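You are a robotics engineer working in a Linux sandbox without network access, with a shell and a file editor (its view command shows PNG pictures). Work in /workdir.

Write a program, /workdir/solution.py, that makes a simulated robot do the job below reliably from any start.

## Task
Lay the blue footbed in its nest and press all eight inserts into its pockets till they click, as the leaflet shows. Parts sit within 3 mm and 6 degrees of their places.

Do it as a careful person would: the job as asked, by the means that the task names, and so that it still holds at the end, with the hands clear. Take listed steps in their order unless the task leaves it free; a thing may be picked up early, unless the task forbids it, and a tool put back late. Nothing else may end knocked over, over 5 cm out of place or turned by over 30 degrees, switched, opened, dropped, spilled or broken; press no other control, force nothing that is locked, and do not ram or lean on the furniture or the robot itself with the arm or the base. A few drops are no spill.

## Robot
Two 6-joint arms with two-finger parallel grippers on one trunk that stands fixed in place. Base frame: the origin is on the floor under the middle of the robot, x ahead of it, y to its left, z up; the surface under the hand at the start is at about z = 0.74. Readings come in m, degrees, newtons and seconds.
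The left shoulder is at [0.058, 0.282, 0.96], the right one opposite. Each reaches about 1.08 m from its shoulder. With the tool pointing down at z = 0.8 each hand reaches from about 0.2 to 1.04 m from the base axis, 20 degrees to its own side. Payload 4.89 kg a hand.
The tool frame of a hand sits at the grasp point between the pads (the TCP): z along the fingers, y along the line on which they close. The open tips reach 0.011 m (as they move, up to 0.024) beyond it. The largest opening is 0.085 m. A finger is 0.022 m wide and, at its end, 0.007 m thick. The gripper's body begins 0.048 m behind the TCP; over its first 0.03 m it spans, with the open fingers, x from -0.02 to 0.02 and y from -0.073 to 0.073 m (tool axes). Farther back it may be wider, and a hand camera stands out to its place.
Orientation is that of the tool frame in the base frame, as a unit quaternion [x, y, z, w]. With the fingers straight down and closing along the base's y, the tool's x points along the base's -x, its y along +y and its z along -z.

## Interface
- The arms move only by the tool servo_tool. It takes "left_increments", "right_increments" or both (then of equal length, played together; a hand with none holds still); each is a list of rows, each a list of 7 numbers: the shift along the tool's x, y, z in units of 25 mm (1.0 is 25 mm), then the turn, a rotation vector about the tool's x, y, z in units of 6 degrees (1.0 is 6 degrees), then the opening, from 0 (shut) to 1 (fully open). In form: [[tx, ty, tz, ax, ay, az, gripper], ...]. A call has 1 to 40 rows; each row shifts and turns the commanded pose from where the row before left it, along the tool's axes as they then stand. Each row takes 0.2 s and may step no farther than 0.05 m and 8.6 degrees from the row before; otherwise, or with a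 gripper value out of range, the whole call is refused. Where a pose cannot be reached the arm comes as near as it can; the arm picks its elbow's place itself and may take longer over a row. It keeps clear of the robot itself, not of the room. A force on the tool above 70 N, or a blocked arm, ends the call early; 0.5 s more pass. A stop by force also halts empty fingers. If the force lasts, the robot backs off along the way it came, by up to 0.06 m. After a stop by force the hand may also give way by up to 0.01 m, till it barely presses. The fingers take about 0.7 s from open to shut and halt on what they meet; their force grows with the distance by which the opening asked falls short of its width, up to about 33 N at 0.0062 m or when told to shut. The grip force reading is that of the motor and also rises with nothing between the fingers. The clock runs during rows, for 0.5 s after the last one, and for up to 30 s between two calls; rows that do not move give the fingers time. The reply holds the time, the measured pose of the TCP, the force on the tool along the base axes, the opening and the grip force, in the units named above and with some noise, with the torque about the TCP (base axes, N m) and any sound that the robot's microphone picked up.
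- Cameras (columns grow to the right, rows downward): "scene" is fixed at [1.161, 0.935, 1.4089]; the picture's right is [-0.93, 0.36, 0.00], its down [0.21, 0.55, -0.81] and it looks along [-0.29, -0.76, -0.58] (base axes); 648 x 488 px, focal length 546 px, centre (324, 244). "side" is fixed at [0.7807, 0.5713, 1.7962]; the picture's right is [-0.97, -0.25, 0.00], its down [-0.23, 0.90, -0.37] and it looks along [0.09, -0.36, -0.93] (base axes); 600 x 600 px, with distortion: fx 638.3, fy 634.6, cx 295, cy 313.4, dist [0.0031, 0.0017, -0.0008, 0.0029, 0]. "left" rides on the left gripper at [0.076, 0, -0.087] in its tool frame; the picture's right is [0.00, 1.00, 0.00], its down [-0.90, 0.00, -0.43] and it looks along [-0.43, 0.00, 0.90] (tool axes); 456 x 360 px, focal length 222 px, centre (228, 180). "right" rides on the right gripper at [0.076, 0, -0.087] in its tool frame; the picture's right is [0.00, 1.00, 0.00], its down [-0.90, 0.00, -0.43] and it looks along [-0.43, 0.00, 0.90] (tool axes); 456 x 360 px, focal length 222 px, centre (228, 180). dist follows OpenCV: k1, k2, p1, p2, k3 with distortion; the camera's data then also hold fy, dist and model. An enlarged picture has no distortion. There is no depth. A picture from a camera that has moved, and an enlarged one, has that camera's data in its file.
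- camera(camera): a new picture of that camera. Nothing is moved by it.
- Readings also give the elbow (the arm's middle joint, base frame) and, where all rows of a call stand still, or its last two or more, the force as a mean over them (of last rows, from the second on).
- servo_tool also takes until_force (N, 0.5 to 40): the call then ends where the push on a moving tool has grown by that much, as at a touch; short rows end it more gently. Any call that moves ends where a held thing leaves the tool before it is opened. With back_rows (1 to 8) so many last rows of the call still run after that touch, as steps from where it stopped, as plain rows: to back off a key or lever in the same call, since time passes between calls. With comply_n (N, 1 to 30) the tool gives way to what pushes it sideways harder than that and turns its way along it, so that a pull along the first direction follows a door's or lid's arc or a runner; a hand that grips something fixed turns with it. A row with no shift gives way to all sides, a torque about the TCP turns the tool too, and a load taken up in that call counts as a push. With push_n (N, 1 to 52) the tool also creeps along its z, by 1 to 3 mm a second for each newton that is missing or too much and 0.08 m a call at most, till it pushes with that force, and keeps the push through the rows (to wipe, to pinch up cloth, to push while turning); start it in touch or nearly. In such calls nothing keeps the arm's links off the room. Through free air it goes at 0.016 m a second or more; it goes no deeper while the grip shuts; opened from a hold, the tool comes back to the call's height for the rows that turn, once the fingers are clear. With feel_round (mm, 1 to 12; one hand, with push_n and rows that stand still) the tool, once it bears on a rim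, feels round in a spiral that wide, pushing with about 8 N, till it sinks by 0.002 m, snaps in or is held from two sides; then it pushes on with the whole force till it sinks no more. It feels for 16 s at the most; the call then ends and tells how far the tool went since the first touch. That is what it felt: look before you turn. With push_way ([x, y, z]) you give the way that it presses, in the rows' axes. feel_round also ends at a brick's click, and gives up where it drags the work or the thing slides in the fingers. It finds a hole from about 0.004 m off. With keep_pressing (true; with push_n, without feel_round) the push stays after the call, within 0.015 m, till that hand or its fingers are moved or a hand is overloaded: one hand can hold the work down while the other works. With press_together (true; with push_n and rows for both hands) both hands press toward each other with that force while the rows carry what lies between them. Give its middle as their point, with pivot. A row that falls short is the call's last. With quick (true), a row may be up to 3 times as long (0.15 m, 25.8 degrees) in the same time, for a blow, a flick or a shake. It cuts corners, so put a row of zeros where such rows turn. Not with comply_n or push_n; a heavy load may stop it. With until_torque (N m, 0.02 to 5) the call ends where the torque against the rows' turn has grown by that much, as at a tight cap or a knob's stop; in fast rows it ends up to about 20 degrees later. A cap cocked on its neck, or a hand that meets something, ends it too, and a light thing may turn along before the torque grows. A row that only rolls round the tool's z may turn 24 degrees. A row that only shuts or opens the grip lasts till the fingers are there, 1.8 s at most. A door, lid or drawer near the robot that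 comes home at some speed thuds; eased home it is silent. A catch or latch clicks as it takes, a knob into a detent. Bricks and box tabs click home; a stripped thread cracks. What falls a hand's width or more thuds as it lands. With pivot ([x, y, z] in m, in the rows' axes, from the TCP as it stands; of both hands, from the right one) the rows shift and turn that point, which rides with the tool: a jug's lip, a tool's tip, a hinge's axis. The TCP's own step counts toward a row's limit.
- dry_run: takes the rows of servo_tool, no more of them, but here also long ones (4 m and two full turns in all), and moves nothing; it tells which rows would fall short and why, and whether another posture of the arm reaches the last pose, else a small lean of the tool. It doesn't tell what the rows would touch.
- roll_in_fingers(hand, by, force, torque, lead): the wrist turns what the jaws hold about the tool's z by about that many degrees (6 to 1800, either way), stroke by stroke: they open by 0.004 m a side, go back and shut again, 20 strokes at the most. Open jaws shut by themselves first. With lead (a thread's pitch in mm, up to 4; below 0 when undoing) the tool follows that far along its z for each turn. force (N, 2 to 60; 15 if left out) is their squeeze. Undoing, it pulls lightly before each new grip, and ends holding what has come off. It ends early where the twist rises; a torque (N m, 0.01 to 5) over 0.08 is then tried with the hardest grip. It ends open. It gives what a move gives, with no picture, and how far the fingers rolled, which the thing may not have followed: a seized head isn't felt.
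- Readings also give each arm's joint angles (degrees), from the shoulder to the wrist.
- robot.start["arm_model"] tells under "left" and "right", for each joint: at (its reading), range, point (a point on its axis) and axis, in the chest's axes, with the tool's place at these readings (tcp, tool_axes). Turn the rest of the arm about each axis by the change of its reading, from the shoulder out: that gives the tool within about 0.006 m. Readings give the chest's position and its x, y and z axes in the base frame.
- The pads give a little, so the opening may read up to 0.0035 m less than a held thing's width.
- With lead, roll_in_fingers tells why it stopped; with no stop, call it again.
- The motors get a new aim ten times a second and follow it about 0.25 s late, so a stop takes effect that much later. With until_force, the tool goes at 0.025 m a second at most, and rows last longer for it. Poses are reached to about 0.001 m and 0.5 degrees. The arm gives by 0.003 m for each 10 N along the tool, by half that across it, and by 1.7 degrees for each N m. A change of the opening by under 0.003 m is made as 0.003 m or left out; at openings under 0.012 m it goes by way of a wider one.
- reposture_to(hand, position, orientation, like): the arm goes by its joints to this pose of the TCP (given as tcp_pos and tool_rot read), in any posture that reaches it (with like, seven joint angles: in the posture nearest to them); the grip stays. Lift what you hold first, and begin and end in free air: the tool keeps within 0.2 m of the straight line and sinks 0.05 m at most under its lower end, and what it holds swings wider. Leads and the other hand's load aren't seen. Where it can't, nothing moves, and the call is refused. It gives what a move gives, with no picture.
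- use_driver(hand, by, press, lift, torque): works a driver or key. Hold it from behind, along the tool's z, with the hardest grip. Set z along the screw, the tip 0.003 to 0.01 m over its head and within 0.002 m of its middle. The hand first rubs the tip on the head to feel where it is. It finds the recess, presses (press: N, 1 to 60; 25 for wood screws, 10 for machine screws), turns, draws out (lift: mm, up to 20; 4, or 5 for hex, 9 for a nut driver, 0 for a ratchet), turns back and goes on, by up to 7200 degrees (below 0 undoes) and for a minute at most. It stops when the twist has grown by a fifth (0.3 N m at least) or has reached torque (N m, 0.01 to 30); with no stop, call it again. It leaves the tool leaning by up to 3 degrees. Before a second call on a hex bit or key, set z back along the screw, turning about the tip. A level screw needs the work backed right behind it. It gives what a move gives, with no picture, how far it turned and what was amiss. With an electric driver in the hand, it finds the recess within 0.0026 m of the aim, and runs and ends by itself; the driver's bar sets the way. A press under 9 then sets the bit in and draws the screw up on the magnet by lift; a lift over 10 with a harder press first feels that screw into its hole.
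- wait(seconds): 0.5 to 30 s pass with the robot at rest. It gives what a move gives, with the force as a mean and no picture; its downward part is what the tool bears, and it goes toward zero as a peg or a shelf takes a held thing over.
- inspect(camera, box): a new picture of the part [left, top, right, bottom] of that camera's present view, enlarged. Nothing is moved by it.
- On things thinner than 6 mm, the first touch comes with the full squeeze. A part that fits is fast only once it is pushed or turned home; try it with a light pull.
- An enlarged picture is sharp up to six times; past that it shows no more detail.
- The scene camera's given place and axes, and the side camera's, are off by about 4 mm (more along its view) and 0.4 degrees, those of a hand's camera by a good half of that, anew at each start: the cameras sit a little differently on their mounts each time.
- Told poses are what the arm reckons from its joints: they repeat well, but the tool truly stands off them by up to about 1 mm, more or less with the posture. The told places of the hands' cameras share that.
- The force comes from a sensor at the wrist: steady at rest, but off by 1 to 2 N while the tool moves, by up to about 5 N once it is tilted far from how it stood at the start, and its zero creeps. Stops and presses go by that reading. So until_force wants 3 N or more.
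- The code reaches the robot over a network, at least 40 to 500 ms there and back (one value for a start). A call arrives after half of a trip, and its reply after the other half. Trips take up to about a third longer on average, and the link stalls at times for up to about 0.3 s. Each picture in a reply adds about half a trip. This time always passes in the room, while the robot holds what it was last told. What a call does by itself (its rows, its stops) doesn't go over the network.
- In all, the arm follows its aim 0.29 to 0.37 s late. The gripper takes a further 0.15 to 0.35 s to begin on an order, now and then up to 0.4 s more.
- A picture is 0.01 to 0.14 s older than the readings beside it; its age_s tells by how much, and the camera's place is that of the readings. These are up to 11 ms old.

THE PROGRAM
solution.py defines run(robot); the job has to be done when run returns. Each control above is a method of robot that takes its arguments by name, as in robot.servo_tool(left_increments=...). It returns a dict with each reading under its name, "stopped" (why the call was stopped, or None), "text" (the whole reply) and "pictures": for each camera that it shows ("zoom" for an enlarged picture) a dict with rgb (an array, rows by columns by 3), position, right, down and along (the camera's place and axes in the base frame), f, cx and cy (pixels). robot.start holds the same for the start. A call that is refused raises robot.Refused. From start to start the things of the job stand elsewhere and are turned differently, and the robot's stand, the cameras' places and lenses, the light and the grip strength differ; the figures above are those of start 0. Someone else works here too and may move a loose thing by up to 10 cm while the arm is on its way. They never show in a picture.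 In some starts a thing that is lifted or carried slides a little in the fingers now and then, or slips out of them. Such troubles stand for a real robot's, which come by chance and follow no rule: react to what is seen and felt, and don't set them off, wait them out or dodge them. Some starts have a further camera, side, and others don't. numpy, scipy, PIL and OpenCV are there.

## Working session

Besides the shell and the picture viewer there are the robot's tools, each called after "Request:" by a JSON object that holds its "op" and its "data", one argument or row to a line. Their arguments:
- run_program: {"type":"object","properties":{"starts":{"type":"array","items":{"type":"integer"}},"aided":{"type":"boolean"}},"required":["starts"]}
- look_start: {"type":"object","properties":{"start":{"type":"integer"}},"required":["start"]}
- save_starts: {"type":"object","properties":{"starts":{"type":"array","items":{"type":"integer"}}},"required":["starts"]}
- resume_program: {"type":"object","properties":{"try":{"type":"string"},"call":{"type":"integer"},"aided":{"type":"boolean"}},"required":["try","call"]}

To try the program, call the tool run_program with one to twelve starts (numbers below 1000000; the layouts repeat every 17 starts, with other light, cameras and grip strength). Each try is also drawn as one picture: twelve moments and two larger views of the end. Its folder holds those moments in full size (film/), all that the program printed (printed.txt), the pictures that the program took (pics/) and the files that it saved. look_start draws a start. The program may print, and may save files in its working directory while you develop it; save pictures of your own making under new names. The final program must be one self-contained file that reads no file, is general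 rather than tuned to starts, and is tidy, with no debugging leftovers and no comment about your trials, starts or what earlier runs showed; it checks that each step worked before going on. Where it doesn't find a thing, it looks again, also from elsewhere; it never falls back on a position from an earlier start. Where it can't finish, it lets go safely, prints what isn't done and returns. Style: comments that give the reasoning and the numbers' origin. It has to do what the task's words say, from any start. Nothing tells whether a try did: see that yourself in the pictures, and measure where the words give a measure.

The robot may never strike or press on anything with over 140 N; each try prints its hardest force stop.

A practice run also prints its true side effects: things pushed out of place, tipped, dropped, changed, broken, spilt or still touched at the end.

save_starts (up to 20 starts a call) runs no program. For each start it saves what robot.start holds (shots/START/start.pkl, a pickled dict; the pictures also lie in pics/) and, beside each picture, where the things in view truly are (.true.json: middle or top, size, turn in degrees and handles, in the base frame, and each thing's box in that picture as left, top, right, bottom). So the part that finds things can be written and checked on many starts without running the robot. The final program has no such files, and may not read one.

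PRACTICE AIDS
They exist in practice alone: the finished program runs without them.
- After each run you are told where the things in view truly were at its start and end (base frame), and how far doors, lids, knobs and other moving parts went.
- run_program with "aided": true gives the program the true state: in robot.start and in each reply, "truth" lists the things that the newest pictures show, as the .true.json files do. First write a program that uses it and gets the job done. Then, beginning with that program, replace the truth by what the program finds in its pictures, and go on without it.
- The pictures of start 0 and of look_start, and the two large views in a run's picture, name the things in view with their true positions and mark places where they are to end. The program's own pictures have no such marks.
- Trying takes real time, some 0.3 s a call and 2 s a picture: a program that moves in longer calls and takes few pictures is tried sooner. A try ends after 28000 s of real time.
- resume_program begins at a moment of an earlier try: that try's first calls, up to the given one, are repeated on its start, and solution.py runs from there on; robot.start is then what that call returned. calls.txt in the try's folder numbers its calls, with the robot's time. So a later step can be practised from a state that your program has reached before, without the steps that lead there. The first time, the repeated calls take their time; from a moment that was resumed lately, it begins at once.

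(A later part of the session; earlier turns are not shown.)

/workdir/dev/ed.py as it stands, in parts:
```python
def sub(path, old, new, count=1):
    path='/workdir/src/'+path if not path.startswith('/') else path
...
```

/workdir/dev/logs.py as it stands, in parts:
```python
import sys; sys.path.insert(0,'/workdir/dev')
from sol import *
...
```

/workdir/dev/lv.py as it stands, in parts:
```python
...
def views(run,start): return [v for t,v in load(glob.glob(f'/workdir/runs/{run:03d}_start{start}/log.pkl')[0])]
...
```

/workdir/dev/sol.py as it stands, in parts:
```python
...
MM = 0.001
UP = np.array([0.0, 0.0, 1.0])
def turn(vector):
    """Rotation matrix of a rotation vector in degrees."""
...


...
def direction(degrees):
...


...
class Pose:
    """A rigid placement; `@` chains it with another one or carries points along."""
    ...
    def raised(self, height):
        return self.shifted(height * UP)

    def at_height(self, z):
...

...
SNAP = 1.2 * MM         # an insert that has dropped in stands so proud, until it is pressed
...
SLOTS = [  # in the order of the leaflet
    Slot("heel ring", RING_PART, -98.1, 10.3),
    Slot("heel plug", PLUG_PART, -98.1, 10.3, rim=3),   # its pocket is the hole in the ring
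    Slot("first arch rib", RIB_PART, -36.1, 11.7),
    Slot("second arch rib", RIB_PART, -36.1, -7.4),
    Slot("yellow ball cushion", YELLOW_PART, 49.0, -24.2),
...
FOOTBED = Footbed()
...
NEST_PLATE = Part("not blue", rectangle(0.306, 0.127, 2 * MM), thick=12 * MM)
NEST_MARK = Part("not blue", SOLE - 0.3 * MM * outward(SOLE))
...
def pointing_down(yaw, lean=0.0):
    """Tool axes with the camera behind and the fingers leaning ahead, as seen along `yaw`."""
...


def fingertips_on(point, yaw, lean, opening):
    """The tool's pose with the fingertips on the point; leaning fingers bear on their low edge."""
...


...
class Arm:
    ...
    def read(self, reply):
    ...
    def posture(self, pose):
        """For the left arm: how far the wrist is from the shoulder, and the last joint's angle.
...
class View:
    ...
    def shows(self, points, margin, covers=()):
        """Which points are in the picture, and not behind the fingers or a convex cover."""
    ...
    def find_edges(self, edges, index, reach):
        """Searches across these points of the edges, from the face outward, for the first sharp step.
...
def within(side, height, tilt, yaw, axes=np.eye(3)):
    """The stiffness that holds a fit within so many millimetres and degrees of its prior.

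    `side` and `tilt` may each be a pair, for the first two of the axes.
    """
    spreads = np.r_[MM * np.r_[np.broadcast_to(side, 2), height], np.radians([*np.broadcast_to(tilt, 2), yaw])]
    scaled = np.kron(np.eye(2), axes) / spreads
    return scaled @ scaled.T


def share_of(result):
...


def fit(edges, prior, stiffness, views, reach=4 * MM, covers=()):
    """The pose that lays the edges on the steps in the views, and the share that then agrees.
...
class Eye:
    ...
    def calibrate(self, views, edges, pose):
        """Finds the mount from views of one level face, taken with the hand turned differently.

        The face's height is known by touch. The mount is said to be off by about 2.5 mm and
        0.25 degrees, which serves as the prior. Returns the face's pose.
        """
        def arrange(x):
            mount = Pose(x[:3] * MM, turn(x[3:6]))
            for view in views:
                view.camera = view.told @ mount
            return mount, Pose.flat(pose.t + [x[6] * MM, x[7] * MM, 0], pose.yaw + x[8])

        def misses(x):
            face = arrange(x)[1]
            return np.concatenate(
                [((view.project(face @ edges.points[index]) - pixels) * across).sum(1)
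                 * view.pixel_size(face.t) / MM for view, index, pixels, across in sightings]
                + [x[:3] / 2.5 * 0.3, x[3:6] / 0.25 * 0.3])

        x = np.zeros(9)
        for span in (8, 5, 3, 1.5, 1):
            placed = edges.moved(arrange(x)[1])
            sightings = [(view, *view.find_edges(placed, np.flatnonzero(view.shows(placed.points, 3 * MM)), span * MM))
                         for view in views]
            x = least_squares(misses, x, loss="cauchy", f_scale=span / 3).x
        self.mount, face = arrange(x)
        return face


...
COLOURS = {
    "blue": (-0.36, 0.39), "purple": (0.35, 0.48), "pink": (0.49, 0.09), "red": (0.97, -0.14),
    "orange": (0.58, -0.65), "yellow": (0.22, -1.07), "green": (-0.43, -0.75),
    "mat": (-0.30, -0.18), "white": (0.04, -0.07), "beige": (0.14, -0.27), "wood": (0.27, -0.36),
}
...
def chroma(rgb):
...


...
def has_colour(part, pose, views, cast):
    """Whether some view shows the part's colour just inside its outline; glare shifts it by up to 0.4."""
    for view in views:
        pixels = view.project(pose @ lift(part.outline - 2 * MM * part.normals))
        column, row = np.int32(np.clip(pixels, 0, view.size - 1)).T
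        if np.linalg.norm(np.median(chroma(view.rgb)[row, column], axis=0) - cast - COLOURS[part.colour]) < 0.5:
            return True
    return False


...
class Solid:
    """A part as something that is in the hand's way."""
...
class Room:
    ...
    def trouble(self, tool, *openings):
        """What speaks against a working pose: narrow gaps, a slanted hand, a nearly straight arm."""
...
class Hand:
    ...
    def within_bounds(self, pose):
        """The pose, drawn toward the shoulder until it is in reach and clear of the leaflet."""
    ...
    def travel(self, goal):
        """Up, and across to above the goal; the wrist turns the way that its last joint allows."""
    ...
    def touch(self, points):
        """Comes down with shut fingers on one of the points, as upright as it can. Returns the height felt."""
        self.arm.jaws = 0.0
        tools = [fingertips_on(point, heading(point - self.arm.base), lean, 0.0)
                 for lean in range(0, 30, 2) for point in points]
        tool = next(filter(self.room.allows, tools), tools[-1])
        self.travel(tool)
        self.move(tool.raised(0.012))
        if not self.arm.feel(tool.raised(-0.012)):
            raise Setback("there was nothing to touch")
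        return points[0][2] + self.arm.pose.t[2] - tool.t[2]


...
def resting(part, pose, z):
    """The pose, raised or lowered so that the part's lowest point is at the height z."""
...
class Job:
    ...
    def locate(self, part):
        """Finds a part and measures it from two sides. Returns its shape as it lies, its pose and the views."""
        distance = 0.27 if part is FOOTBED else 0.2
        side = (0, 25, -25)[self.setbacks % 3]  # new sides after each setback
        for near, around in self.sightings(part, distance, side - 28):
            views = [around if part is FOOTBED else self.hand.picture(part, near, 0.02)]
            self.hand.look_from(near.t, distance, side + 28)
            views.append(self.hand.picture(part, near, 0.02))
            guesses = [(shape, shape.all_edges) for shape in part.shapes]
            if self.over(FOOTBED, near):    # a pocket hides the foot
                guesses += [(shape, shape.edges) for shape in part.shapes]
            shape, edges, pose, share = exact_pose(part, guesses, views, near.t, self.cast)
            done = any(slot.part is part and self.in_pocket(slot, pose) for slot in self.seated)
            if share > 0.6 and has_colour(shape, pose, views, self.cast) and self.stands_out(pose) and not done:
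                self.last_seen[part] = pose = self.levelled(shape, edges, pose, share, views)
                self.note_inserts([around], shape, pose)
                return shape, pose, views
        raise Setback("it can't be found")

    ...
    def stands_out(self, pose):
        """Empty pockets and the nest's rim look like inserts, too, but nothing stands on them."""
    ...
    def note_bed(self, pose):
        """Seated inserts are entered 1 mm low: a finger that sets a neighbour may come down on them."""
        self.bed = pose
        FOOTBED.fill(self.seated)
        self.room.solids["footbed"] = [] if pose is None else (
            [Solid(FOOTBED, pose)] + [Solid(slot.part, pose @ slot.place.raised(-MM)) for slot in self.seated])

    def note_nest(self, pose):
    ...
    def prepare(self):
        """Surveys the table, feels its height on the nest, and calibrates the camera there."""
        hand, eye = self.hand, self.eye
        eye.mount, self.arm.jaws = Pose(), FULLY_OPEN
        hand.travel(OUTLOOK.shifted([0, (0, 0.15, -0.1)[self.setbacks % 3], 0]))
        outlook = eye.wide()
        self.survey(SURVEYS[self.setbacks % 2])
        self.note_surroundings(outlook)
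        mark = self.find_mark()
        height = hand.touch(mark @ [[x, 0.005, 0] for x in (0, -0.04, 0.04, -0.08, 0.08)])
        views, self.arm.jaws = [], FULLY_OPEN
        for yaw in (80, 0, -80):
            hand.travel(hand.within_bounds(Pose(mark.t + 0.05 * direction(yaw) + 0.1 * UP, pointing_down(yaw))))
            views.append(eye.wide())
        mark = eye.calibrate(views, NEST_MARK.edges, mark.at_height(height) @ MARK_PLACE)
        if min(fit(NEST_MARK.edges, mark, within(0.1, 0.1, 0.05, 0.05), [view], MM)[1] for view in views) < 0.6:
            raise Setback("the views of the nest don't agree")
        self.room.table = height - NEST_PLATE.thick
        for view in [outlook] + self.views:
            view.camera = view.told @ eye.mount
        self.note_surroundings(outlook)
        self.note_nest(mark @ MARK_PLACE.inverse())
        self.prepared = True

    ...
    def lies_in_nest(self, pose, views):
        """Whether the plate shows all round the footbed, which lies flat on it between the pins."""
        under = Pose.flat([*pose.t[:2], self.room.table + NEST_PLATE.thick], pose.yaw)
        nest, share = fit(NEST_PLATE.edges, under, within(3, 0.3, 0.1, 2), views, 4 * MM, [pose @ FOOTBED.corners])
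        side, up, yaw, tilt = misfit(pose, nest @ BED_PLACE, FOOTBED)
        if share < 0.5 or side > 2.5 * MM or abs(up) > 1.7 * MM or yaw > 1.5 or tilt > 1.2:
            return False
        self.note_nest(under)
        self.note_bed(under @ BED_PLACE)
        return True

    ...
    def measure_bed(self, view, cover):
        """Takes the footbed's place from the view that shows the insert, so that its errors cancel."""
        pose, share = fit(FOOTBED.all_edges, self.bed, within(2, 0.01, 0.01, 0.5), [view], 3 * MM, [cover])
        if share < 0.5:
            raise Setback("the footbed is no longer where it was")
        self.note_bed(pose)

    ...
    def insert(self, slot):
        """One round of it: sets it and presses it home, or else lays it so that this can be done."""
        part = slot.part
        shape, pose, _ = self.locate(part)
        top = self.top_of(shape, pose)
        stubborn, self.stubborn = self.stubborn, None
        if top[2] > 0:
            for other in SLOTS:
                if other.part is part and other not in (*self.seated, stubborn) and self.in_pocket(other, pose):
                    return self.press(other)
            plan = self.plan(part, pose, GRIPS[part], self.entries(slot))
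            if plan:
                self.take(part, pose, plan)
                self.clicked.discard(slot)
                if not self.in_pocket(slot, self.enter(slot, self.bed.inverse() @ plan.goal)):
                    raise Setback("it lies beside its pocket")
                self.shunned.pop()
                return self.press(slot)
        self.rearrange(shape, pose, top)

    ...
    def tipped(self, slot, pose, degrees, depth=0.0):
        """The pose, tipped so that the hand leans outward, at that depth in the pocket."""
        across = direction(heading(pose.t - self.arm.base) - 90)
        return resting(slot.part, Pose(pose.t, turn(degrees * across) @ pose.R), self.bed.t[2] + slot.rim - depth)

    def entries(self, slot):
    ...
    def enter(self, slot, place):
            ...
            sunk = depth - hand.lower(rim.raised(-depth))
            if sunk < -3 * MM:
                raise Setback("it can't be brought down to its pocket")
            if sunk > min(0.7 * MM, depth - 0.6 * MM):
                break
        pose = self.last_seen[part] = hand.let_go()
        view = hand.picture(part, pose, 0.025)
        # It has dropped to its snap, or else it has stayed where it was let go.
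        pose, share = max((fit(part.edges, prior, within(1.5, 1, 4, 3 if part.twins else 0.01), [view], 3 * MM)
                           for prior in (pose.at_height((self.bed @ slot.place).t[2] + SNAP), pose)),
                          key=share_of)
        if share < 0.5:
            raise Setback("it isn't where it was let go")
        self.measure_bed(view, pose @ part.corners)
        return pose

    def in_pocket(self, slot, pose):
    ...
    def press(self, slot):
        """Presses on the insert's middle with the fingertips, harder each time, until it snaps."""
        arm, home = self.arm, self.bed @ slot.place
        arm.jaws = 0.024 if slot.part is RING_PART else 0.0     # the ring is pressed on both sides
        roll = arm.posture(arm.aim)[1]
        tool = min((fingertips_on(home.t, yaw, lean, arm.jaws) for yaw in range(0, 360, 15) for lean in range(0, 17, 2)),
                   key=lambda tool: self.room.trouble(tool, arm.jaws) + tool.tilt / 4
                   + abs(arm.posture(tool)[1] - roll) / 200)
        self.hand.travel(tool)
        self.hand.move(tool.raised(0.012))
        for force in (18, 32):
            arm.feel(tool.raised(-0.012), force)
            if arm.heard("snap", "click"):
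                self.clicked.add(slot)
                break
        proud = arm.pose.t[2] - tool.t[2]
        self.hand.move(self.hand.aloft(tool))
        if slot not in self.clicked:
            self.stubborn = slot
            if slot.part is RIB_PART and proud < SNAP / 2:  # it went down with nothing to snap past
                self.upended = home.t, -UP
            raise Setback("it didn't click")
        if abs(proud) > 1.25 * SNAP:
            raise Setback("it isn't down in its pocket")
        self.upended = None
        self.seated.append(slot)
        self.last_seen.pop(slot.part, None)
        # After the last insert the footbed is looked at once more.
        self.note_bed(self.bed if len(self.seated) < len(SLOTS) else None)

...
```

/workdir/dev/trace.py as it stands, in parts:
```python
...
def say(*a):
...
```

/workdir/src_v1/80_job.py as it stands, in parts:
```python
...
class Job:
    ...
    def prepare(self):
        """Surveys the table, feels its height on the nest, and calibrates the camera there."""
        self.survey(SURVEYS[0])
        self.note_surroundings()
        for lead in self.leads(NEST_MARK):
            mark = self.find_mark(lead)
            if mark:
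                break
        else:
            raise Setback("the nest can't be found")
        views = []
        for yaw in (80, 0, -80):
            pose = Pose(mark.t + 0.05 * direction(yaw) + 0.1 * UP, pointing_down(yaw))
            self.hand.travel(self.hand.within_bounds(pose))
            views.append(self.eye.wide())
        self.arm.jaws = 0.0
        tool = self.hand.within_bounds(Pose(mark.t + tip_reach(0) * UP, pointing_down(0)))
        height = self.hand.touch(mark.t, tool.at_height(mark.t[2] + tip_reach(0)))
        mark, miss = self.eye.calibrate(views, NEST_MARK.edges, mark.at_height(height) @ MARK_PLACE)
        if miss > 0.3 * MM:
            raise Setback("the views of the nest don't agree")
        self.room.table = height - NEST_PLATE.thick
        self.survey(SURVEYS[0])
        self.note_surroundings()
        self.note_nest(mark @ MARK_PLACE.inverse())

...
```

```bash
cd /workdir && cat > /tmp/e.py <<'EOF'
import sys; sys.path.insert(0,'/workdir/dev')
from ed import *
sub('40_vision.py','''    spreads = np.r_[MM * np.r_[np.broadcast_to(side, 2), height], np.radians([*np.broadcast_to(tilt, 2), yaw])]
    scaled = np.kron(np.eye(2), axes) / spreads
''','''    shifts, turns = [*np.broadcast_to(side, 2), height], [*np.broadcast_to(tilt, 2), yaw]
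    scaled = np.kron(np.eye(2), axes) / np.r_[MM * np.array(shifts), np.radians(turns)]
''')
sub('40_vision.py','''            sightings = [(view, *view.find_edges(placed, np.flatnonzero(view.shows(placed.points, 3 * MM)), span * MM))
                         for view in views]
''','''            shown = [np.flatnonzero(view.shows(placed.points, 3 * MM)) for view in views]
            sightings = [(view, *view.find_edges(placed, index, span * MM))
                         for view, index in zip(views, shown)]
''')
sub('50_search.py','''        if np.linalg.norm(np.median(chroma(view.rgb)[row, column], axis=0) - cast - COLOURS[part.colour]) < 0.5:
''','''        colour = np.median(chroma(view.rgb)[row, column], axis=0) - cast
        if np.linalg.norm(colour - COLOURS[part.colour]) < 0.5:
''')
sub('70_hand.py','''"""Comes down with shut fingers on one of the points, as upright as it can. Returns the height felt."""''',
'''"""Sets the shut fingers on one of the points, as upright as it can. Returns the height felt."""''')
sub('80_job.py','''"""Finds a part and measures it from two sides. Returns its shape as it lies, its pose and the views."""''',
'''"""Finds a part and measures it from two sides. Returns its shape as it lies, pose and views."""''')
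sub('80_job.py','''            if share > 0.6 and has_colour(shape, pose, views, self.cast) and self.stands_out(pose) and not done:
''','''            alike = share > 0.6 and has_colour(shape, pose, views, self.cast)
            if alike and self.stands_out(pose) and not done:
''')
sub('80_job.py','''        self.room.solids["footbed"] = [] if pose is None else (
            [Solid(FOOTBED, pose)] + [Solid(slot.part, pose @ slot.place.raised(-MM)) for slot in self.seated])
''','''        self.room.solids["footbed"] = [] if pose is None else [
            Solid(FOOTBED, pose), *(Solid(slot.part, pose @ slot.place.raised(-MM)) for slot in self.seated)]
''')
sub('80_job.py','''            hand.travel(hand.within_bounds(Pose(mark.t + 0.05 * direction(yaw) + 0.1 * UP, pointing_down(yaw))))
''','''            pose = Pose(mark.t + 0.05 * direction(yaw) + 0.1 * UP, pointing_down(yaw))
            hand.travel(hand.within_bounds(pose))
''')
sub('80_job.py','''        if min(fit(NEST_MARK.edges, mark, within(0.1, 0.1, 0.05, 0.05), [view], MM)[1] for view in views) < 0.6:
''','''        fixed = within(0.1, 0.1, 0.05, 0.05)
        if min(share_of(fit(NEST_MARK.edges, mark, fixed, [view], MM)) for view in views) < 0.6:
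''')
sub('80_job.py','''        nest, share = fit(NEST_PLATE.edges, under, within(3, 0.3, 0.1, 2), views, 4 * MM, [pose @ FOOTBED.corners])
''','''        covers = [pose @ FOOTBED.corners]
        nest, share = fit(NEST_PLATE.edges, under, within(3, 0.3, 0.1, 2), views, 4 * MM, covers)
''')
sub('80_job.py','''        pose, share = fit(FOOTBED.all_edges, self.bed, within(2, 0.01, 0.01, 0.5), [view], 3 * MM, [cover])
''','''        pose, share = fit(FOOTBED.all_edges, self.bed, within(2, 0.01, 0.01, 0.5), [view], 3 * MM, [cover])
''')
sub('80_job.py','''            for other in SLOTS:
                if other.part is part and other not in (*self.seated, stubborn) and self.in_pocket(other, pose):
                    return self.press(other)
''','''            for other in (other for other in SLOTS if other not in (*self.seated, stubborn)):
                if other.part is part and self.in_pocket(other, pose):
                    return self.press(other)
''')
sub('80_job.py','''        return resting(slot.part, Pose(pose.t, turn(degrees * across) @ pose.R), self.bed.t[2] + slot.rim - depth)
''','''        tipped = Pose(pose.t, turn(degrees * across) @ pose.R)
        return resting(slot.part, tipped, self.bed.t[2] + slot.rim - depth)
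''')
sub('80_job.py','''        pose, share = max((fit(part.edges, prior, within(1.5, 1, 4, 3 if part.twins else 0.01), [view], 3 * MM)
                           for prior in (pose.at_height((self.bed @ slot.place).t[2] + SNAP), pose)),
                          key=share_of)
''','''        priors = pose.at_height((self.bed @ slot.place).t[2] + SNAP), pose
        stiffness = within(1.5, 1, 4, 3 if part.twins else 0.01)
        pose, share = max((fit(part.edges, prior, stiffness, [view], 3 * MM) for prior in priors),
                          key=share_of)
''')
sub('80_job.py','''        tool = min((fingertips_on(home.t, yaw, lean, arm.jaws) for yaw in range(0, 360, 15) for lean in range(0, 17, 2)),
                   key=lambda tool: self.room.trouble(tool, arm.jaws) + tool.tilt / 4
                   + abs(arm.posture(tool)[1] - roll) / 200)
''','''        tools = [fingertips_on(home.t, yaw, lean, arm.jaws)
                 for yaw in range(0, 360, 15) for lean in range(0, 17, 2)]
        tool = min(tools, key=lambda tool: self.room.trouble(tool, arm.jaws) + tool.tilt / 4
                   + abs(arm.posture(tool)[1] - roll) / 200)
''')
EOF
python3 /tmp/e.py && cat >> dev/trace.py <<'EOF'
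_ns=Job.next_step
def _next(s):
    n,st=_ns(s)
    if st is None: return n,st
    def g():
        try: st()
        except Setback: raise
        except Exception: say('!! EXCEPTION ', traceback.format_exc()[-900:].replace('\n',' | ')); raise
    return n,g
Job.next_step=_next
EOF
dev/build.sh dev/trace.py && awk 'length>110{print FILENAME": "FNR": "length}' src/*.py; cat > dev/unused.py <<'EOF'
import ast,re,collections
s=open('/workdir/dev/sol.py').read(); t=ast.parse(s)
names=collections.Counter(re.findall(r'[A-Za-z_]\w*',re.sub(r'#.*','',s)))
for n in ast.walk(t):
    if isinstance(n,(ast.FunctionDef,ast.ClassDef)) and names[n.name]<2: print('def',n.name)
    if isinstance(n,ast.Name) and isinstance(n.ctx,ast.Store) and names[n.id]<2: print('var',n.id,n.lineno)
    if isinstance(n,ast.Attribute) and isinstance(n.ctx,ast.Store):
        if not any(isinstance(m,ast.Attribute) and isinstance(m.ctx,ast.Load) and m.attr==n.attr for m in ast.walk(t)): print('attr',n.attr,n.lineno)
    if isinstance(n,ast.FunctionDef):
        loads={m.id for m in ast.walk(n) if isinstance(m,ast.Name) and isinstance(m.ctx,ast.Load)}
        for a in n.args.args:
            if a.arg not in loads and a.arg not in('self','cls'): print('arg',n.name,a.arg)
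        for m in ast.walk(n):
            if isinstance(m,ast.Name) and isinstance(m.ctx,ast.Store) and m.id not in loads and m.id!='_': print('local',n.name,m.id)
EOF
python3 dev/unused.py
```

```text
def __matmul__
```

Request:
{"op": "run_program", "data": {
  "starts": [200,201,202,203,204,205,206,207,208,209,210,211]
}}

```text
start 200: the program ran to its end; ended at 482 s after 246 calls; force stops 0; side effects: none; picture: runs/025_start200/film.png
truly, at the start (base frame, m): footbed nest middle [0.86, 0.198, 0.751], turned -52.0 degrees; blue footbed middle [1.127, 0.359, 0.76], turned -41.0 degrees; heel ring middle [0.665, -0.033, 0.752], turned -135.0 degrees; arch rib middle [0.699, 0.105, 0.752], turned -78.0 degrees; arch rib middle [0.626, 0.044, 0.751], turned -44.0 degrees; green ball cushion middle [0.779, -0.136, 0.752], turned 147.0 degrees; yellow ball cushion middle [0.776, -0.023, 0.752], turned -141.0 degrees; purple toe cushion middle [0.716, -0.083, 0.752], turned -130.0 degrees; pink toe cushion middle [0.827, -0.074, 0.752], turned -144.0 degrees; heel plug middle [0.706, -0.01, 0.754], turned 122.0 degrees; yellow cloth middle [0.621, -0.237, 0.756], its own corners [[0.586, -0.209, 0.759], [0.526, -0.306, 0.741], [0.622, -0.171, 0.751], [0.695, -0.212, 0.745]], 23% lying open; cushion board middle [0.73, -0.037, 0.744], turned -135.0 degrees
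truly, at the end (base frame, m): footbed nest middle [0.86, 0.198, 0.751], turned -52.0 degrees; blue footbed middle [0.86, 0.198, 0.756], turned -53.0 degrees; heel ring middle [0.81, 0.282, 0.76], turned -113.0 degrees; arch rib middle [0.848, 0.234, 0.76], turned -53.0 degrees; arch rib middle [0.833, 0.222, 0.76], turned -53.0 degrees; green ball cushion middle [0.906, 0.176, 0.76], turned -53.0 degrees; yellow ball cushion middle [0.871, 0.144, 0.76], turned -53.0 degrees; purple toe cushion middle [0.941, 0.131, 0.76], turned -52.0 degrees; pink toe cushion middle [0.906, 0.105, 0.76], turned -53.0 degrees; heel plug middle [0.81, 0.282, 0.761], turned 146.0 degrees; cushion board middle [0.73, -0.037, 0.744], turned -135.0 degrees; yellow cloth middle [0.621, -0.237, 0.756], its own corners [[0.586, -0.209, 0.759], [0.526, -0.306, 0.741], [0.622, -0.171, 0.751], [0.695, -0.212, 0.745]], 23% lying open
The footbed lies in its nest with all eight inserts clicked home.

start 201: the program ran to its end; ended at 562 s after 255 calls; force stops 0; side effects: none; picture: runs/025_start201/film.png
truly, at the start (base frame, m): footbed nest middle [0.899, 0.261, 0.751], turned 152.0 degrees; blue footbed middle [1.096, 0.38, 0.76], turned -30.0 degrees; heel ring middle [0.825, 0.026, 0.749], turned -77.0 degrees; arch rib middle [0.696, 0.101, 0.752], turned -93.0 degrees; arch rib middle [0.623, 0.034, 0.752], turned 167.0 degrees; green ball cushion middle [0.779, -0.125, 0.752], turned -123.0 degrees; yellow ball cushion middle [0.782, -0.013, 0.752], turned -137.0 degrees; purple toe cushion middle [0.725, -0.078, 0.752], turned -126.0 degrees; pink toe cushion middle [0.836, -0.061, 0.752], turned -140.0 degrees; heel plug middle [0.737, 0.009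, 0.754], turned -101.0 degrees; yellow cloth middle [0.621, -0.237, 0.756], its own corners [[0.586, -0.209, 0.759], [0.526, -0.306, 0.741], [0.622, -0.171, 0.751], [0.695, -0.212, 0.745]], 23% lying open; cushion board middle [0.737, -0.031, 0.744], turned -131.0 degrees
truly, at the end (base frame, m): footbed nest middle [0.899, 0.261, 0.751], turned 152.0 degrees; blue footbed middle [0.9, 0.261, 0.756], turned 151.0 degrees; heel ring middle [0.981, 0.205, 0.76], turned -107.0 degrees; arch rib middle [0.926, 0.233, 0.76], turned -28.0 degrees; arch rib middle [0.935, 0.25, 0.76], turned 152.0 degrees; green ball cushion middle [0.849, 0.262, 0.76], turned 151.0 degrees; yellow ball cushion middle [0.868, 0.306, 0.76], turned 151.0 degrees; purple toe cushion middle [0.8, 0.289, 0.76], turned 152.0 degrees; pink toe cushion middle [0.821, 0.328, 0.76], turned 151.0 degrees; heel plug middle [0.981, 0.205, 0.761], turned -78.0 degrees; cushion board middle [0.737, -0.031, 0.744], turned -131.0 degrees; yellow cloth middle [0.621, -0.237, 0.756], its own corners [[0.586, -0.209, 0.759], [0.526, -0.306, 0.741], [0.622, -0.171, 0.751], [0.695, -0.212, 0.745]], 23% lying open
The footbed lies in its nest with all eight inserts clicked home.

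start 202: the program ran to its end; ended at 556 s after 265 calls; force stops 0; side effects: none; picture: runs/025_start202/film.png
truly, at the start (base frame, m): footbed nest middle [0.912, 0.313, 0.751], turned -134.0 degrees; blue footbed middle [1.118, 0.516, 0.76], turned -46.0 degrees; heel ring middle [0.665, 0.109, 0.752], turned -135.0 degrees; arch rib middle [0.657, 0.261, 0.744], turned -134.0 degrees; arch rib middle [0.622, 0.187, 0.75], turned 89.0 degrees; green ball cushion middle [0.79, -0.023, 0.751], turned -16.0 degrees; yellow ball cushion middle [0.798, 0.121, 0.752], turned -127.0 degrees; purple toe cushion middle [0.716, 0.058, 0.752], turned -130.0 degrees; pink toe cushion middle [0.866, 0.098, 0.751], turned -159.0 degrees; heel plug middle [0.698, 0.142, 0.754], turned 76.0 degrees; yellow cloth middle [0.621, -0.096, 0.756], its own corners [[0.586, -0.068, 0.759], [0.526, -0.165, 0.741], [0.622, -0.03, 0.751], [0.695, -0.07, 0.745]], 23% lying open; cushion board middle [0.73, 0.104, 0.744], turned -135.0 degrees
truly, at the end (base frame, m): footbed nest middle [0.912, 0.313, 0.751], turned -134.0 degrees; blue footbed middle [0.912, 0.314, 0.756], turned -134.0 degrees; heel ring middle [0.988, 0.377, 0.76], turned -119.0 degrees; arch rib middle [0.932, 0.345, 0.76], turned -134.0 degrees; arch rib middle [0.946, 0.332, 0.76], turned 46.0 degrees; green ball cushion middle [0.897, 0.266, 0.76], turned -134.0 degrees; yellow ball cushion middle [0.861, 0.296, 0.76], turned -134.0 degrees; purple toe cushion middle [0.858, 0.225, 0.76], turned -135.0 degrees; pink toe cushion middle [0.827, 0.256, 0.76], turned -134.0 degrees; heel plug middle [0.988, 0.377, 0.761], turned 96.0 degrees; cushion board middle [0.73, 0.104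, 0.744], turned -135.0 degrees; yellow cloth middle [0.621, -0.096, 0.756], its own corners [[0.586, -0.068, 0.759], [0.526, -0.165, 0.741], [0.622, -0.03, 0.751], [0.695, -0.07, 0.745]], 23% lying open
To press in the green ball cushion: the move was cut short (stopped in row 16 (left hand): the held thing left the tool; the commanded pose is now the measured one).
The footbed lies in its nest with all eight inserts clicked home.

start 203: the program ran to its end; ended at 642 s after 261 calls; force stops 0; side effects: none; picture: runs/025_start203/film.png
truly, at the start (base frame, m): footbed nest middle [0.897, 0.234, 0.751], turned -47.0 degrees; blue footbed middle [1.103, 0.36, 0.76], turned -32.0 degrees; heel ring middle [0.888, -0.038, 0.744], turned 61.0 degrees; arch rib middle [0.737, 0.096, 0.746], turned -40.0 degrees; arch rib middle [0.618, 0.033, 0.751], turned 156.0 degrees; green ball cushion middle [0.767, -0.134, 0.752], turned -127.0 degrees; yellow ball cushion middle [0.764, -0.037, 0.752], turned -114.0 degrees; purple toe cushion middle [0.716, -0.083, 0.752], turned -130.0 degrees; pink toe cushion middle [0.827, -0.074, 0.752], turned -144.0 degrees; heel plug middle [0.741, 0.011, 0.754], turned 76.0 degrees; yellow cloth middle [0.621, -0.237, 0.756], its own corners [[0.586, -0.209, 0.759], [0.526, -0.306, 0.741], [0.622, -0.171, 0.751], [0.695, -0.212, 0.745]], 23% lying open; cushion board middle [0.73, -0.037, 0.744], turned -135.0 degrees
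truly, at the end (base frame, m): footbed nest middle [0.897, 0.234, 0.751], turned -47.0 degrees; blue footbed middle [0.897, 0.234, 0.756], turned -47.0 degrees; heel ring middle [0.839, 0.313, 0.76], turned 88.0 degrees; arch rib middle [0.882, 0.269, 0.76], turned -47.0 degrees; arch rib middle [0.868, 0.256, 0.76], turned 133.0 degrees; green ball cushion middle [0.945, 0.217, 0.76], turned -47.0 degrees; yellow ball cushion middle [0.913, 0.182, 0.76], turned -48.0 degrees; purple toe cushion middle [0.984, 0.176, 0.76], turned -47.0 degrees; pink toe cushion middle [0.951, 0.146, 0.76], turned -47.0 degrees; heel plug middle [0.839, 0.313, 0.761], turned 104.0 degrees; cushion board middle [0.731, -0.037, 0.744], turned -135.0 degrees; yellow cloth middle [0.621, -0.237, 0.756], its own corners [[0.586, -0.209, 0.759], [0.526, -0.306, 0.741], [0.622, -0.171, 0.751], [0.695, -0.212, 0.745]], 23% lying open
The footbed lies in its nest with all eight inserts clicked home.

start 204: the program ran to its end; ended at 1320 s after 516 calls; force stops 0; side effects: none; picture: runs/025_start204/film.png
truly, at the start (base frame, m): footbed nest middle [0.911, 0.235, 0.751], turned 100.0 degrees; blue footbed middle [1.124, 0.406, 0.76], turned -48.0 degrees; heel ring middle [0.7, 0.003, 0.752], turned -135.0 degrees; arch rib middle [0.731, 0.082, 0.752], turned 52.0 degrees; arch rib middle [0.658, 0.043, 0.752], turned -138.0 degrees; green ball cushion middle [0.826, -0.107, 0.752], turned -70.0 degrees; yellow ball cushion middle [0.812, 0.013, 0.752], turned -141.0 degrees; purple toe cushion middle [0.751, -0.048, 0.752], turned -130.0 degrees; pink toe cushion middle [0.863, -0.038, 0.752], turned -144.0 degrees; heel plug middle [0.815, 0.09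, 0.746], turned 1.0 degrees; yellow cloth middle [0.656, -0.202, 0.756], its own corners [[0.622, -0.174, 0.759], [0.561, -0.271, 0.741], [0.658, -0.136, 0.751], [0.731, -0.177, 0.745]], 23% lying open; cushion board middle [0.766, -0.002, 0.744], turned -135.0 degrees
truly, at the end (base frame, m): footbed nest middle [0.911, 0.235, 0.751], turned 100.0 degrees; blue footbed middle [0.912, 0.235, 0.756], turned 100.0 degrees; heel ring middle [0.92, 0.137, 0.76], turned -125.0 degrees; arch rib middle [0.907, 0.197, 0.76], turned 100.0 degrees; arch rib middle [0.926, 0.201, 0.76], turned -80.0 degrees; green ball cushion middle [0.881, 0.275, 0.76], turned 100.0 degrees; yellow ball cushion middle [0.927, 0.287, 0.76], turned 100.0 degrees; purple toe cushion middle [0.871, 0.33, 0.76], turned 100.0 degrees; pink toe cushion middle [0.914, 0.338, 0.76], turned 101.0 degrees; heel plug middle [0.92, 0.137, 0.761], turned 11.0 degrees; cushion board middle [0.766, -0.002, 0.744], turned -135.0 degrees
To press in the first arch rib: it is no longer where it was seen.
To press in the yellow ball cushion: the move was cut short (stopped in row 19 (left hand): the held thing left the tool; the commanded pose is now the measured one).
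To press in the yellow ball cushion: it didn't click.
To press in the yellow ball cushion: it is no longer where it was seen.
To press in the yellow ball cushion: it is no longer where it was seen.
To press in the yellow ball cushion: it is no longer where it was seen.
To press in the yellow ball cushion: it is no longer where it was seen.
To press in the yellow ball cushion: it is no longer where it was seen.
To press in the yellow ball cushion: it is no longer where it was seen.
To press in the yellow ball cushion: it is no longer where it was seen.
To press in the yellow ball cushion: it is no longer where it was seen.
To press in the yellow ball cushion: it is no longer where it was seen.
To press in the yellow ball cushion: it is no longer where it was seen.
To press in the yellow ball cushion: the footbed is no longer where it was.
To lay the footbed in its nest: it doesn't seem to lie in its nest.
To lay the footbed in its nest: it doesn't seem to lie in its nest.
To lay the footbed in its nest: it doesn't seem to lie in its nest.
The footbed lies in its nest with all eight inserts clicked home.

start 205: the program ran to its end; ended at 463 s after 242 calls; force stops 0; side effects: none; picture: runs/025_start205/film.png
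truly, at the start (base frame, m): footbed nest middle [0.778, 0.281, 0.751], turned 140.0 degrees; blue footbed middle [1.079, 0.482, 0.76], turned -68.0 degrees; heel ring middle [0.646, 0.1, 0.752], turned -156.0 degrees; arch rib middle [0.644, 0.214, 0.75], turned 124.0 degrees; arch rib middle [0.588, 0.114, 0.752], turned -138.0 degrees; green ball cushion middle [0.733, -0.039, 0.752], turned -37.0 degrees; yellow ball cushion middle [0.744, 0.109, 0.752], turned 14.0 degrees; purple toe cushion middle [0.68, 0.023, 0.752], turned -130.0 degrees; pink toe cushion middle [0.818, 0.06, 0.752], turned 45.0 degrees; heel plug middle [0.779, 0.02, 0.754], turned -173.0 degrees; yellow cloth middle [0.585, -0.131, 0.756], its own corners [[0.551, -0.103, 0.759], [0.491, -0.2, 0.741], [0.587, -0.065, 0.751], [0.66, -0.106, 0.745]], 23% lying open; cushion board middle [0.695, 0.069, 0.744], turned -135.0 degrees
truly, at the end (base frame, m): footbed nest middle [0.778, 0.281, 0.751], turned 140.0 degrees; blue footbed middle [0.78, 0.281, 0.756], turned 140.0 degrees; heel ring middle [0.848, 0.21, 0.76], turned -152.0 degrees; arch rib middle [0.8, 0.249, 0.76], turned 140.0 degrees; arch rib middle [0.812, 0.263, 0.76], turned -40.0 degrees; green ball cushion middle [0.73, 0.292, 0.76], turned 139.0 degrees; yellow ball cushion middle [0.758, 0.331, 0.76], turned 140.0 degrees; purple toe cushion middle [0.687, 0.329, 0.76], turned 140.0 degrees; pink toe cushion middle [0.715, 0.362, 0.76], turned 140.0 degrees; heel plug middle [0.848, 0.21, 0.761], turned -148.0 degrees; cushion board middle [0.695, 0.068, 0.744], turned -135.0 degrees; yellow cloth middle [0.585, -0.131, 0.756], its own corners [[0.551, -0.103, 0.759], [0.491, -0.2, 0.741], [0.587, -0.065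, 0.751], [0.66, -0.106, 0.745]], 23% lying open
The footbed lies in its nest with all eight inserts clicked home.

start 206: the program ran to its end; ended at 564 s after 280 calls; force stops 0; side effects: none; picture: runs/025_start206/film.png
truly, at the start (base frame, m): footbed nest middle [0.892, 0.221, 0.751], turned 166.0 degrees; blue footbed middle [1.107, 0.361, 0.76], turned -53.0 degrees; heel ring middle [0.864, -0.01, 0.744], turned -38.0 degrees; arch rib middle [0.664, 0.123, 0.744], turned -159.0 degrees; arch rib middle [0.612, 0.036, 0.75], turned -77.0 degrees; green ball cushion middle [0.819, -0.144, 0.75], turned -84.0 degrees; yellow ball cushion middle [0.8, -0.05, 0.752], turned -35.0 degrees; purple toe cushion middle [0.716, -0.083, 0.752], turned -130.0 degrees; pink toe cushion middle [0.731, 0.048, 0.752], turned -167.0 degrees; heel plug middle [0.893, -0.053, 0.746], turned -86.0 degrees; yellow cloth middle [0.621, -0.237, 0.756], its own corners [[0.586, -0.209, 0.759], [0.526, -0.306, 0.741], [0.622, -0.171, 0.751], [0.695, -0.212, 0.745]], 23% lying open; cushion board middle [0.73, -0.037, 0.744], turned -135.0 degrees
truly, at the end (base frame, m): footbed nest middle [0.892, 0.221, 0.751], turned 166.0 degrees; blue footbed middle [0.893, 0.221, 0.756], turned 166.0 degrees; heel ring middle [0.985, 0.187, 0.76], turned -84.0 degrees; arch rib middle [0.925, 0.201, 0.76], turned 165.0 degrees; arch rib middle [0.929, 0.219, 0.76], turned -15.0 degrees; green ball cushion middle [0.843, 0.209, 0.76], turned 167.0 degrees; yellow ball cushion middle [0.851, 0.256, 0.76], turned 166.0 degrees; purple toe cushion middle [0.789, 0.223, 0.76], turned 166.0 degrees; pink toe cushion middle [0.799, 0.265, 0.76], turned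 166.0 degrees; heel plug middle [0.985, 0.187, 0.761], turned -68.0 degrees; cushion board middle [0.73, -0.038, 0.744], turned -135.0 degrees; yellow cloth middle [0.621, -0.237, 0.756], its own corners [[0.586, -0.209, 0.759], [0.526, -0.306, 0.741], [0.622, -0.171, 0.751], [0.695, -0.212, 0.745]], 23% lying open
To press in the yellow ball cushion: it is no longer where it was seen.
To press in the green ball cushion: it isn't down in its pocket.
The footbed lies in its nest with all eight inserts clicked home.

start 207: the program ran to its end; ended at 465 s after 241 calls; force stops 0; side effects: none; picture: runs/025_start207/film.png
truly, at the start (base frame, m): footbed nest middle [0.906, 0.204, 0.751], turned 117.0 degrees; blue footbed middle [1.122, 0.411, 0.76], turned -17.0 degrees; heel ring middle [0.733, 0.035, 0.752], turned -115.0 degrees; arch rib middle [0.713, 0.135, 0.75], turned -108.0 degrees; arch rib middle [0.658, 0.043, 0.752], turned -138.0 degrees; green ball cushion middle [0.802, -0.099, 0.752], turned -127.0 degrees; yellow ball cushion middle [0.849, 0.043, 0.751], turned 59.0 degrees; purple toe cushion middle [0.751, -0.048, 0.752], turned -130.0 degrees; pink toe cushion middle [0.863, -0.038, 0.752], turned -144.0 degrees; heel plug middle [0.795, 0.076, 0.754], turned 126.0 degrees; yellow cloth middle [0.656, -0.202, 0.756], its own corners [[0.622, -0.174, 0.759], [0.561, -0.271, 0.741], [0.658, -0.136, 0.751], [0.731, -0.177, 0.745]], 23% lying open; cushion board middle [0.766, -0.002, 0.744], turned -135.0 degrees
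truly, at the end (base frame, m): footbed nest middle [0.906, 0.204, 0.751], turned 117.0 degrees; blue footbed middle [0.907, 0.204, 0.756], turned 117.0 degrees; heel ring middle [0.942, 0.112, 0.76], turned -104.0 degrees; arch rib middle [0.913, 0.166, 0.76], turned -63.0 degrees; arch rib middle [0.93, 0.175, 0.76], turned -64.0 degrees; green ball cushion middle [0.866, 0.233, 0.76], turned 117.0 degrees; yellow ball cushion middle [0.906, 0.258, 0.76], turned 117.0 degrees; purple toe cushion middle [0.84, 0.283, 0.76], turned 116.0 degrees; pink toe cushion middle [0.879, 0.303, 0.76], turned 117.0 degrees; heel plug middle [0.942, 0.112, 0.761], turned 132.0 degrees; cushion board middle [0.766, -0.002, 0.744], turned -135.0 degrees
The footbed lies in its nest with all eight inserts clicked home.

start 208: the program ran to its end; ended at 585 s after 300 calls; force stops 0; side effects: none; picture: runs/025_start208/film.png
truly, at the start (base frame, m): footbed nest middle [0.861, 0.284, 0.751], turned -135.0 degrees; blue footbed middle [1.116, 0.471, 0.76], turned -57.0 degrees; heel ring middle [0.656, 0.099, 0.752], turned 49.0 degrees; arch rib middle [0.683, 0.266, 0.744], turned -58.0 degrees; arch rib middle [0.571, 0.128, 0.751], turned 8.0 degrees; green ball cushion middle [0.722, -0.022, 0.752], turned -128.0 degrees; yellow ball cushion middle [0.741, 0.083, 0.752], turned -141.0 degrees; purple toe cushion middle [0.68, 0.023, 0.752], turned -130.0 degrees; pink toe cushion middle [0.792, 0.033, 0.752], turned -144.0 degrees; heel plug middle [0.73, 0.166, 0.749], turned 149.0 degrees; yellow cloth middle [0.585, -0.131, 0.756], its own corners [[0.551, -0.103, 0.759], [0.491, -0.2, 0.741], [0.587, -0.065, 0.751], [0.66, -0.106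, 0.745]], 23% lying open; cushion board middle [0.695, 0.069, 0.744], turned -135.0 degrees
truly, at the end (base frame, m): footbed nest middle [0.925, 0.269, 0.751], turned -130.0 degrees; blue footbed middle [0.925, 0.268, 0.756], turned -131.0 degrees; heel ring middle [0.997, 0.335, 0.76], turned 65.0 degrees; arch rib middle [0.943, 0.3, 0.76], turned -131.0 degrees; arch rib middle [0.957, 0.288, 0.76], turned 49.0 degrees; green ball cushion middle [0.913, 0.219, 0.76], turned -131.0 degrees; yellow ball cushion middle [0.875, 0.247, 0.76], turned -130.0 degrees; purple toe cushion middle [0.876, 0.176, 0.76], turned -131.0 degrees; pink toe cushion middle [0.843, 0.205, 0.76], turned -131.0 degrees; heel plug middle [0.997, 0.335, 0.761], turned 137.0 degrees; cushion board middle [0.695, 0.069, 0.744], turned -135.0 degrees; yellow cloth middle [0.585, -0.131, 0.756], its own corners [[0.551, -0.103, 0.759], [0.491, -0.2, 0.741], [0.587, -0.065, 0.751], [0.66, -0.106, 0.745]], 23% lying open
To find the nest: the views of the nest don't agree.
To lay the footbed in its nest: its place in the fingers can't be made out.
To press in the green ball cushion: the move was cut short (stopped in row 6 (left hand): the held thing left the tool; the commanded pose is now the measured one).
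The footbed lies in its nest with all eight inserts clicked home.

start 209: the program ran to its end; ended at 532 s after 271 calls; force stops 0; side effects: none; picture: runs/025_start209/film.png
truly, at the start (base frame, m): footbed nest middle [0.865, 0.193, 0.751], turned -32.0 degrees; blue footbed middle [1.088, 0.335, 0.76], turned -69.0 degrees; heel ring middle [0.665, -0.033, 0.752], turned -135.0 degrees; arch rib middle [0.681, 0.099, 0.751], turned 134.0 degrees; arch rib middle [0.623, 0.008, 0.752], turned -138.0 degrees; green ball cushion middle [0.793, -0.169, 0.75], turned 175.0 degrees; yellow ball cushion middle [0.769, -0.04, 0.752], turned -120.0 degrees; purple toe cushion middle [0.716, -0.083, 0.752], turned -130.0 degrees; pink toe cushion middle [0.822, -0.087, 0.752], turned 88.0 degrees; heel plug middle [0.725, 0.028, 0.754], turned -135.0 degrees; yellow cloth middle [0.621, -0.237, 0.756], its own corners [[0.586, -0.209, 0.759], [0.526, -0.306, 0.741], [0.622, -0.171, 0.751], [0.695, -0.212, 0.745]], 23% lying open; cushion board middle [0.73, -0.037, 0.744], turned -135.0 degrees
truly, at the end (base frame, m): footbed nest middle [0.865, 0.193, 0.751], turned -32.0 degrees; blue footbed middle [0.864, 0.193, 0.756], turned -33.0 degrees; heel ring middle [0.788, 0.255, 0.76], turned -108.0 degrees; arch rib middle [0.83, 0.207, 0.76], turned 147.0 degrees; arch rib middle [0.841, 0.223, 0.76], turned -32.0 degrees; green ball cushion middle [0.915, 0.189, 0.76], turned -33.0 degrees; yellow ball cushion middle [0.893, 0.147, 0.76], turned -33.0 degrees; purple toe cushion middle [0.963, 0.158, 0.76], turned -33.0 degrees; pink toe cushion middle [0.939, 0.121, 0.76], turned -33.0 degrees; heel plug middle [0.788,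 0.255, 0.761], turned -87.0 degrees; cushion board middle [0.73, -0.038, 0.744], turned -135.0 degrees; yellow cloth middle [0.621, -0.237, 0.756], its own corners [[0.586, -0.209, 0.759], [0.526, -0.306, 0.741], [0.622, -0.171, 0.751], [0.695, -0.212, 0.745]], 23% lying open
To press in the heel plug: it is no longer where it was seen.
The footbed lies in its nest with all eight inserts clicked home.

start 210: the program ran to its end; ended at 617 s after 310 calls; force stops 0; side effects: none; picture: runs/025_start210/film.png
truly, at the start (base frame, m): footbed nest middle [0.879, 0.219, 0.751], turned -79.0 degrees; blue footbed middle [1.091, 0.361, 0.76], turned -52.0 degrees; heel ring middle [0.665, -0.033, 0.752], turned -135.0 degrees; arch rib middle [0.616, 0.121, 0.744], turned 16.0 degrees; arch rib middle [0.623, 0.008, 0.752], turned -138.0 degrees; green ball cushion middle [0.785, -0.164, 0.752], turned 138.0 degrees; yellow ball cushion middle [0.862, -0.06, 0.752], turned -57.0 degrees; purple toe cushion middle [0.716, -0.083, 0.752], turned -130.0 degrees; pink toe cushion middle [0.802, -0.086, 0.752], turned 47.0 degrees; heel plug middle [0.765, 0.072, 0.746], turned 28.0 degrees; yellow cloth middle [0.621, -0.237, 0.756], its own corners [[0.586, -0.209, 0.759], [0.526, -0.306, 0.741], [0.622, -0.171, 0.751], [0.695, -0.212, 0.745]], 23% lying open; cushion board middle [0.73, -0.037, 0.744], turned -135.0 degrees
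truly, at the end (base frame, m): footbed nest middle [0.879, 0.219, 0.751], turned -79.0 degrees; blue footbed middle [0.879, 0.22, 0.756], turned -80.0 degrees; heel ring middle [0.872, 0.318, 0.76], turned -101.0 degrees; arch rib middle [0.884, 0.257, 0.76], turned 101.0 degrees; arch rib middle [0.866, 0.254, 0.76], turned -80.0 degrees; green ball cushion middle [0.91, 0.18, 0.76], turned -80.0 degrees; yellow ball cushion middle [0.864, 0.167, 0.76], turned -79.0 degrees; purple toe cushion middle [0.92, 0.124, 0.76], turned -80.0 degrees; pink toe cushion middle [0.877, 0.116, 0.76], turned -79.0 degrees; heel plug middle [0.872, 0.318, 0.761], turned 55.0 degrees; cushion board middle [0.729, -0.04, 0.744], turned -134.0 degrees; yellow cloth middle [0.621, -0.237, 0.756], its own corners [[0.586, -0.209, 0.759], [0.526, -0.306, 0.741], [0.622, -0.171, 0.751], [0.695, -0.212, 0.745]], 23% lying open
To press in the heel ring: the move was cut short (stopped in row 16 (left hand): the held thing left the tool; the commanded pose is now the measured one).
To press in the green ball cushion: the fingers closed on nothing.
To press in the green ball cushion: a finger met something on the way down.
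The footbed lies in its nest with all eight inserts clicked home.

start 211: the program ran to its end; ended at 591 s after 264 calls; force stops 0; side effects: none; picture: runs/025_start211/film.png
truly, at the start (base frame, m): footbed nest middle [0.842, 0.279, 0.751], turned -35.0 degrees; blue footbed middle [1.068, 0.487, 0.76], turned -16.0 degrees; heel ring middle [0.629, 0.074, 0.752], turned -135.0 degrees; arch rib middle [0.698, 0.236, 0.744], turned -29.0 degrees; arch rib middle [0.588, 0.114, 0.752], turned -138.0 degrees; green ball cushion middle [0.731, -0.028, 0.752], turned -127.0 degrees; yellow ball cushion middle [0.741, 0.083, 0.752], turned -141.0 degrees; purple toe cushion middle [0.68, 0.023, 0.752], turned -130.0 degrees; pink toe cushion middle [0.694, 0.156, 0.752], turned -169.0 degrees; heel plug middle [0.783, 0.132, 0.746], turned 61.0 degrees; yellow cloth middle [0.585, -0.131, 0.756], its own corners [[0.551, -0.103, 0.759], [0.491, -0.2, 0.741], [0.587, -0.065, 0.751], [0.66, -0.106, 0.745]], 23% lying open; cushion board middle [0.695, 0.069, 0.744], turned -135.0 degrees
truly, at the end (base frame, m): footbed nest middle [0.886, 0.311, 0.751], turned -38.0 degrees; blue footbed middle [0.887, 0.312, 0.756], turned -38.0 degrees; heel ring middle [0.817, 0.381, 0.76], turned -108.0 degrees; arch rib middle [0.854, 0.328, 0.76], turned -38.0 degrees; arch rib middle [0.866, 0.343, 0.76], turned -38.0 degrees; green ball cushion middle [0.937, 0.302, 0.76], turned -38.0 degrees; yellow ball cushion middle [0.91, 0.262, 0.76], turned -39.0 degrees; purple toe cushion middle [0.981, 0.267, 0.76], turned -39.0 degrees; pink toe cushion middle [0.954, 0.232, 0.76], turned -38.0 degrees; heel plug middle [0.817, 0.381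, 0.761], turned 83.0 degrees; cushion board middle [0.695, 0.069, 0.744], turned -135.0 degrees; yellow cloth middle [0.585, -0.131, 0.756], its own corners [[0.551, -0.103, 0.759], [0.491, -0.2, 0.741], [0.587, -0.065, 0.751], [0.66, -0.106, 0.745]], 23% lying open
To find the nest: the views of the nest don't agree.
The footbed lies in its nest with all eight inserts clicked home.
```

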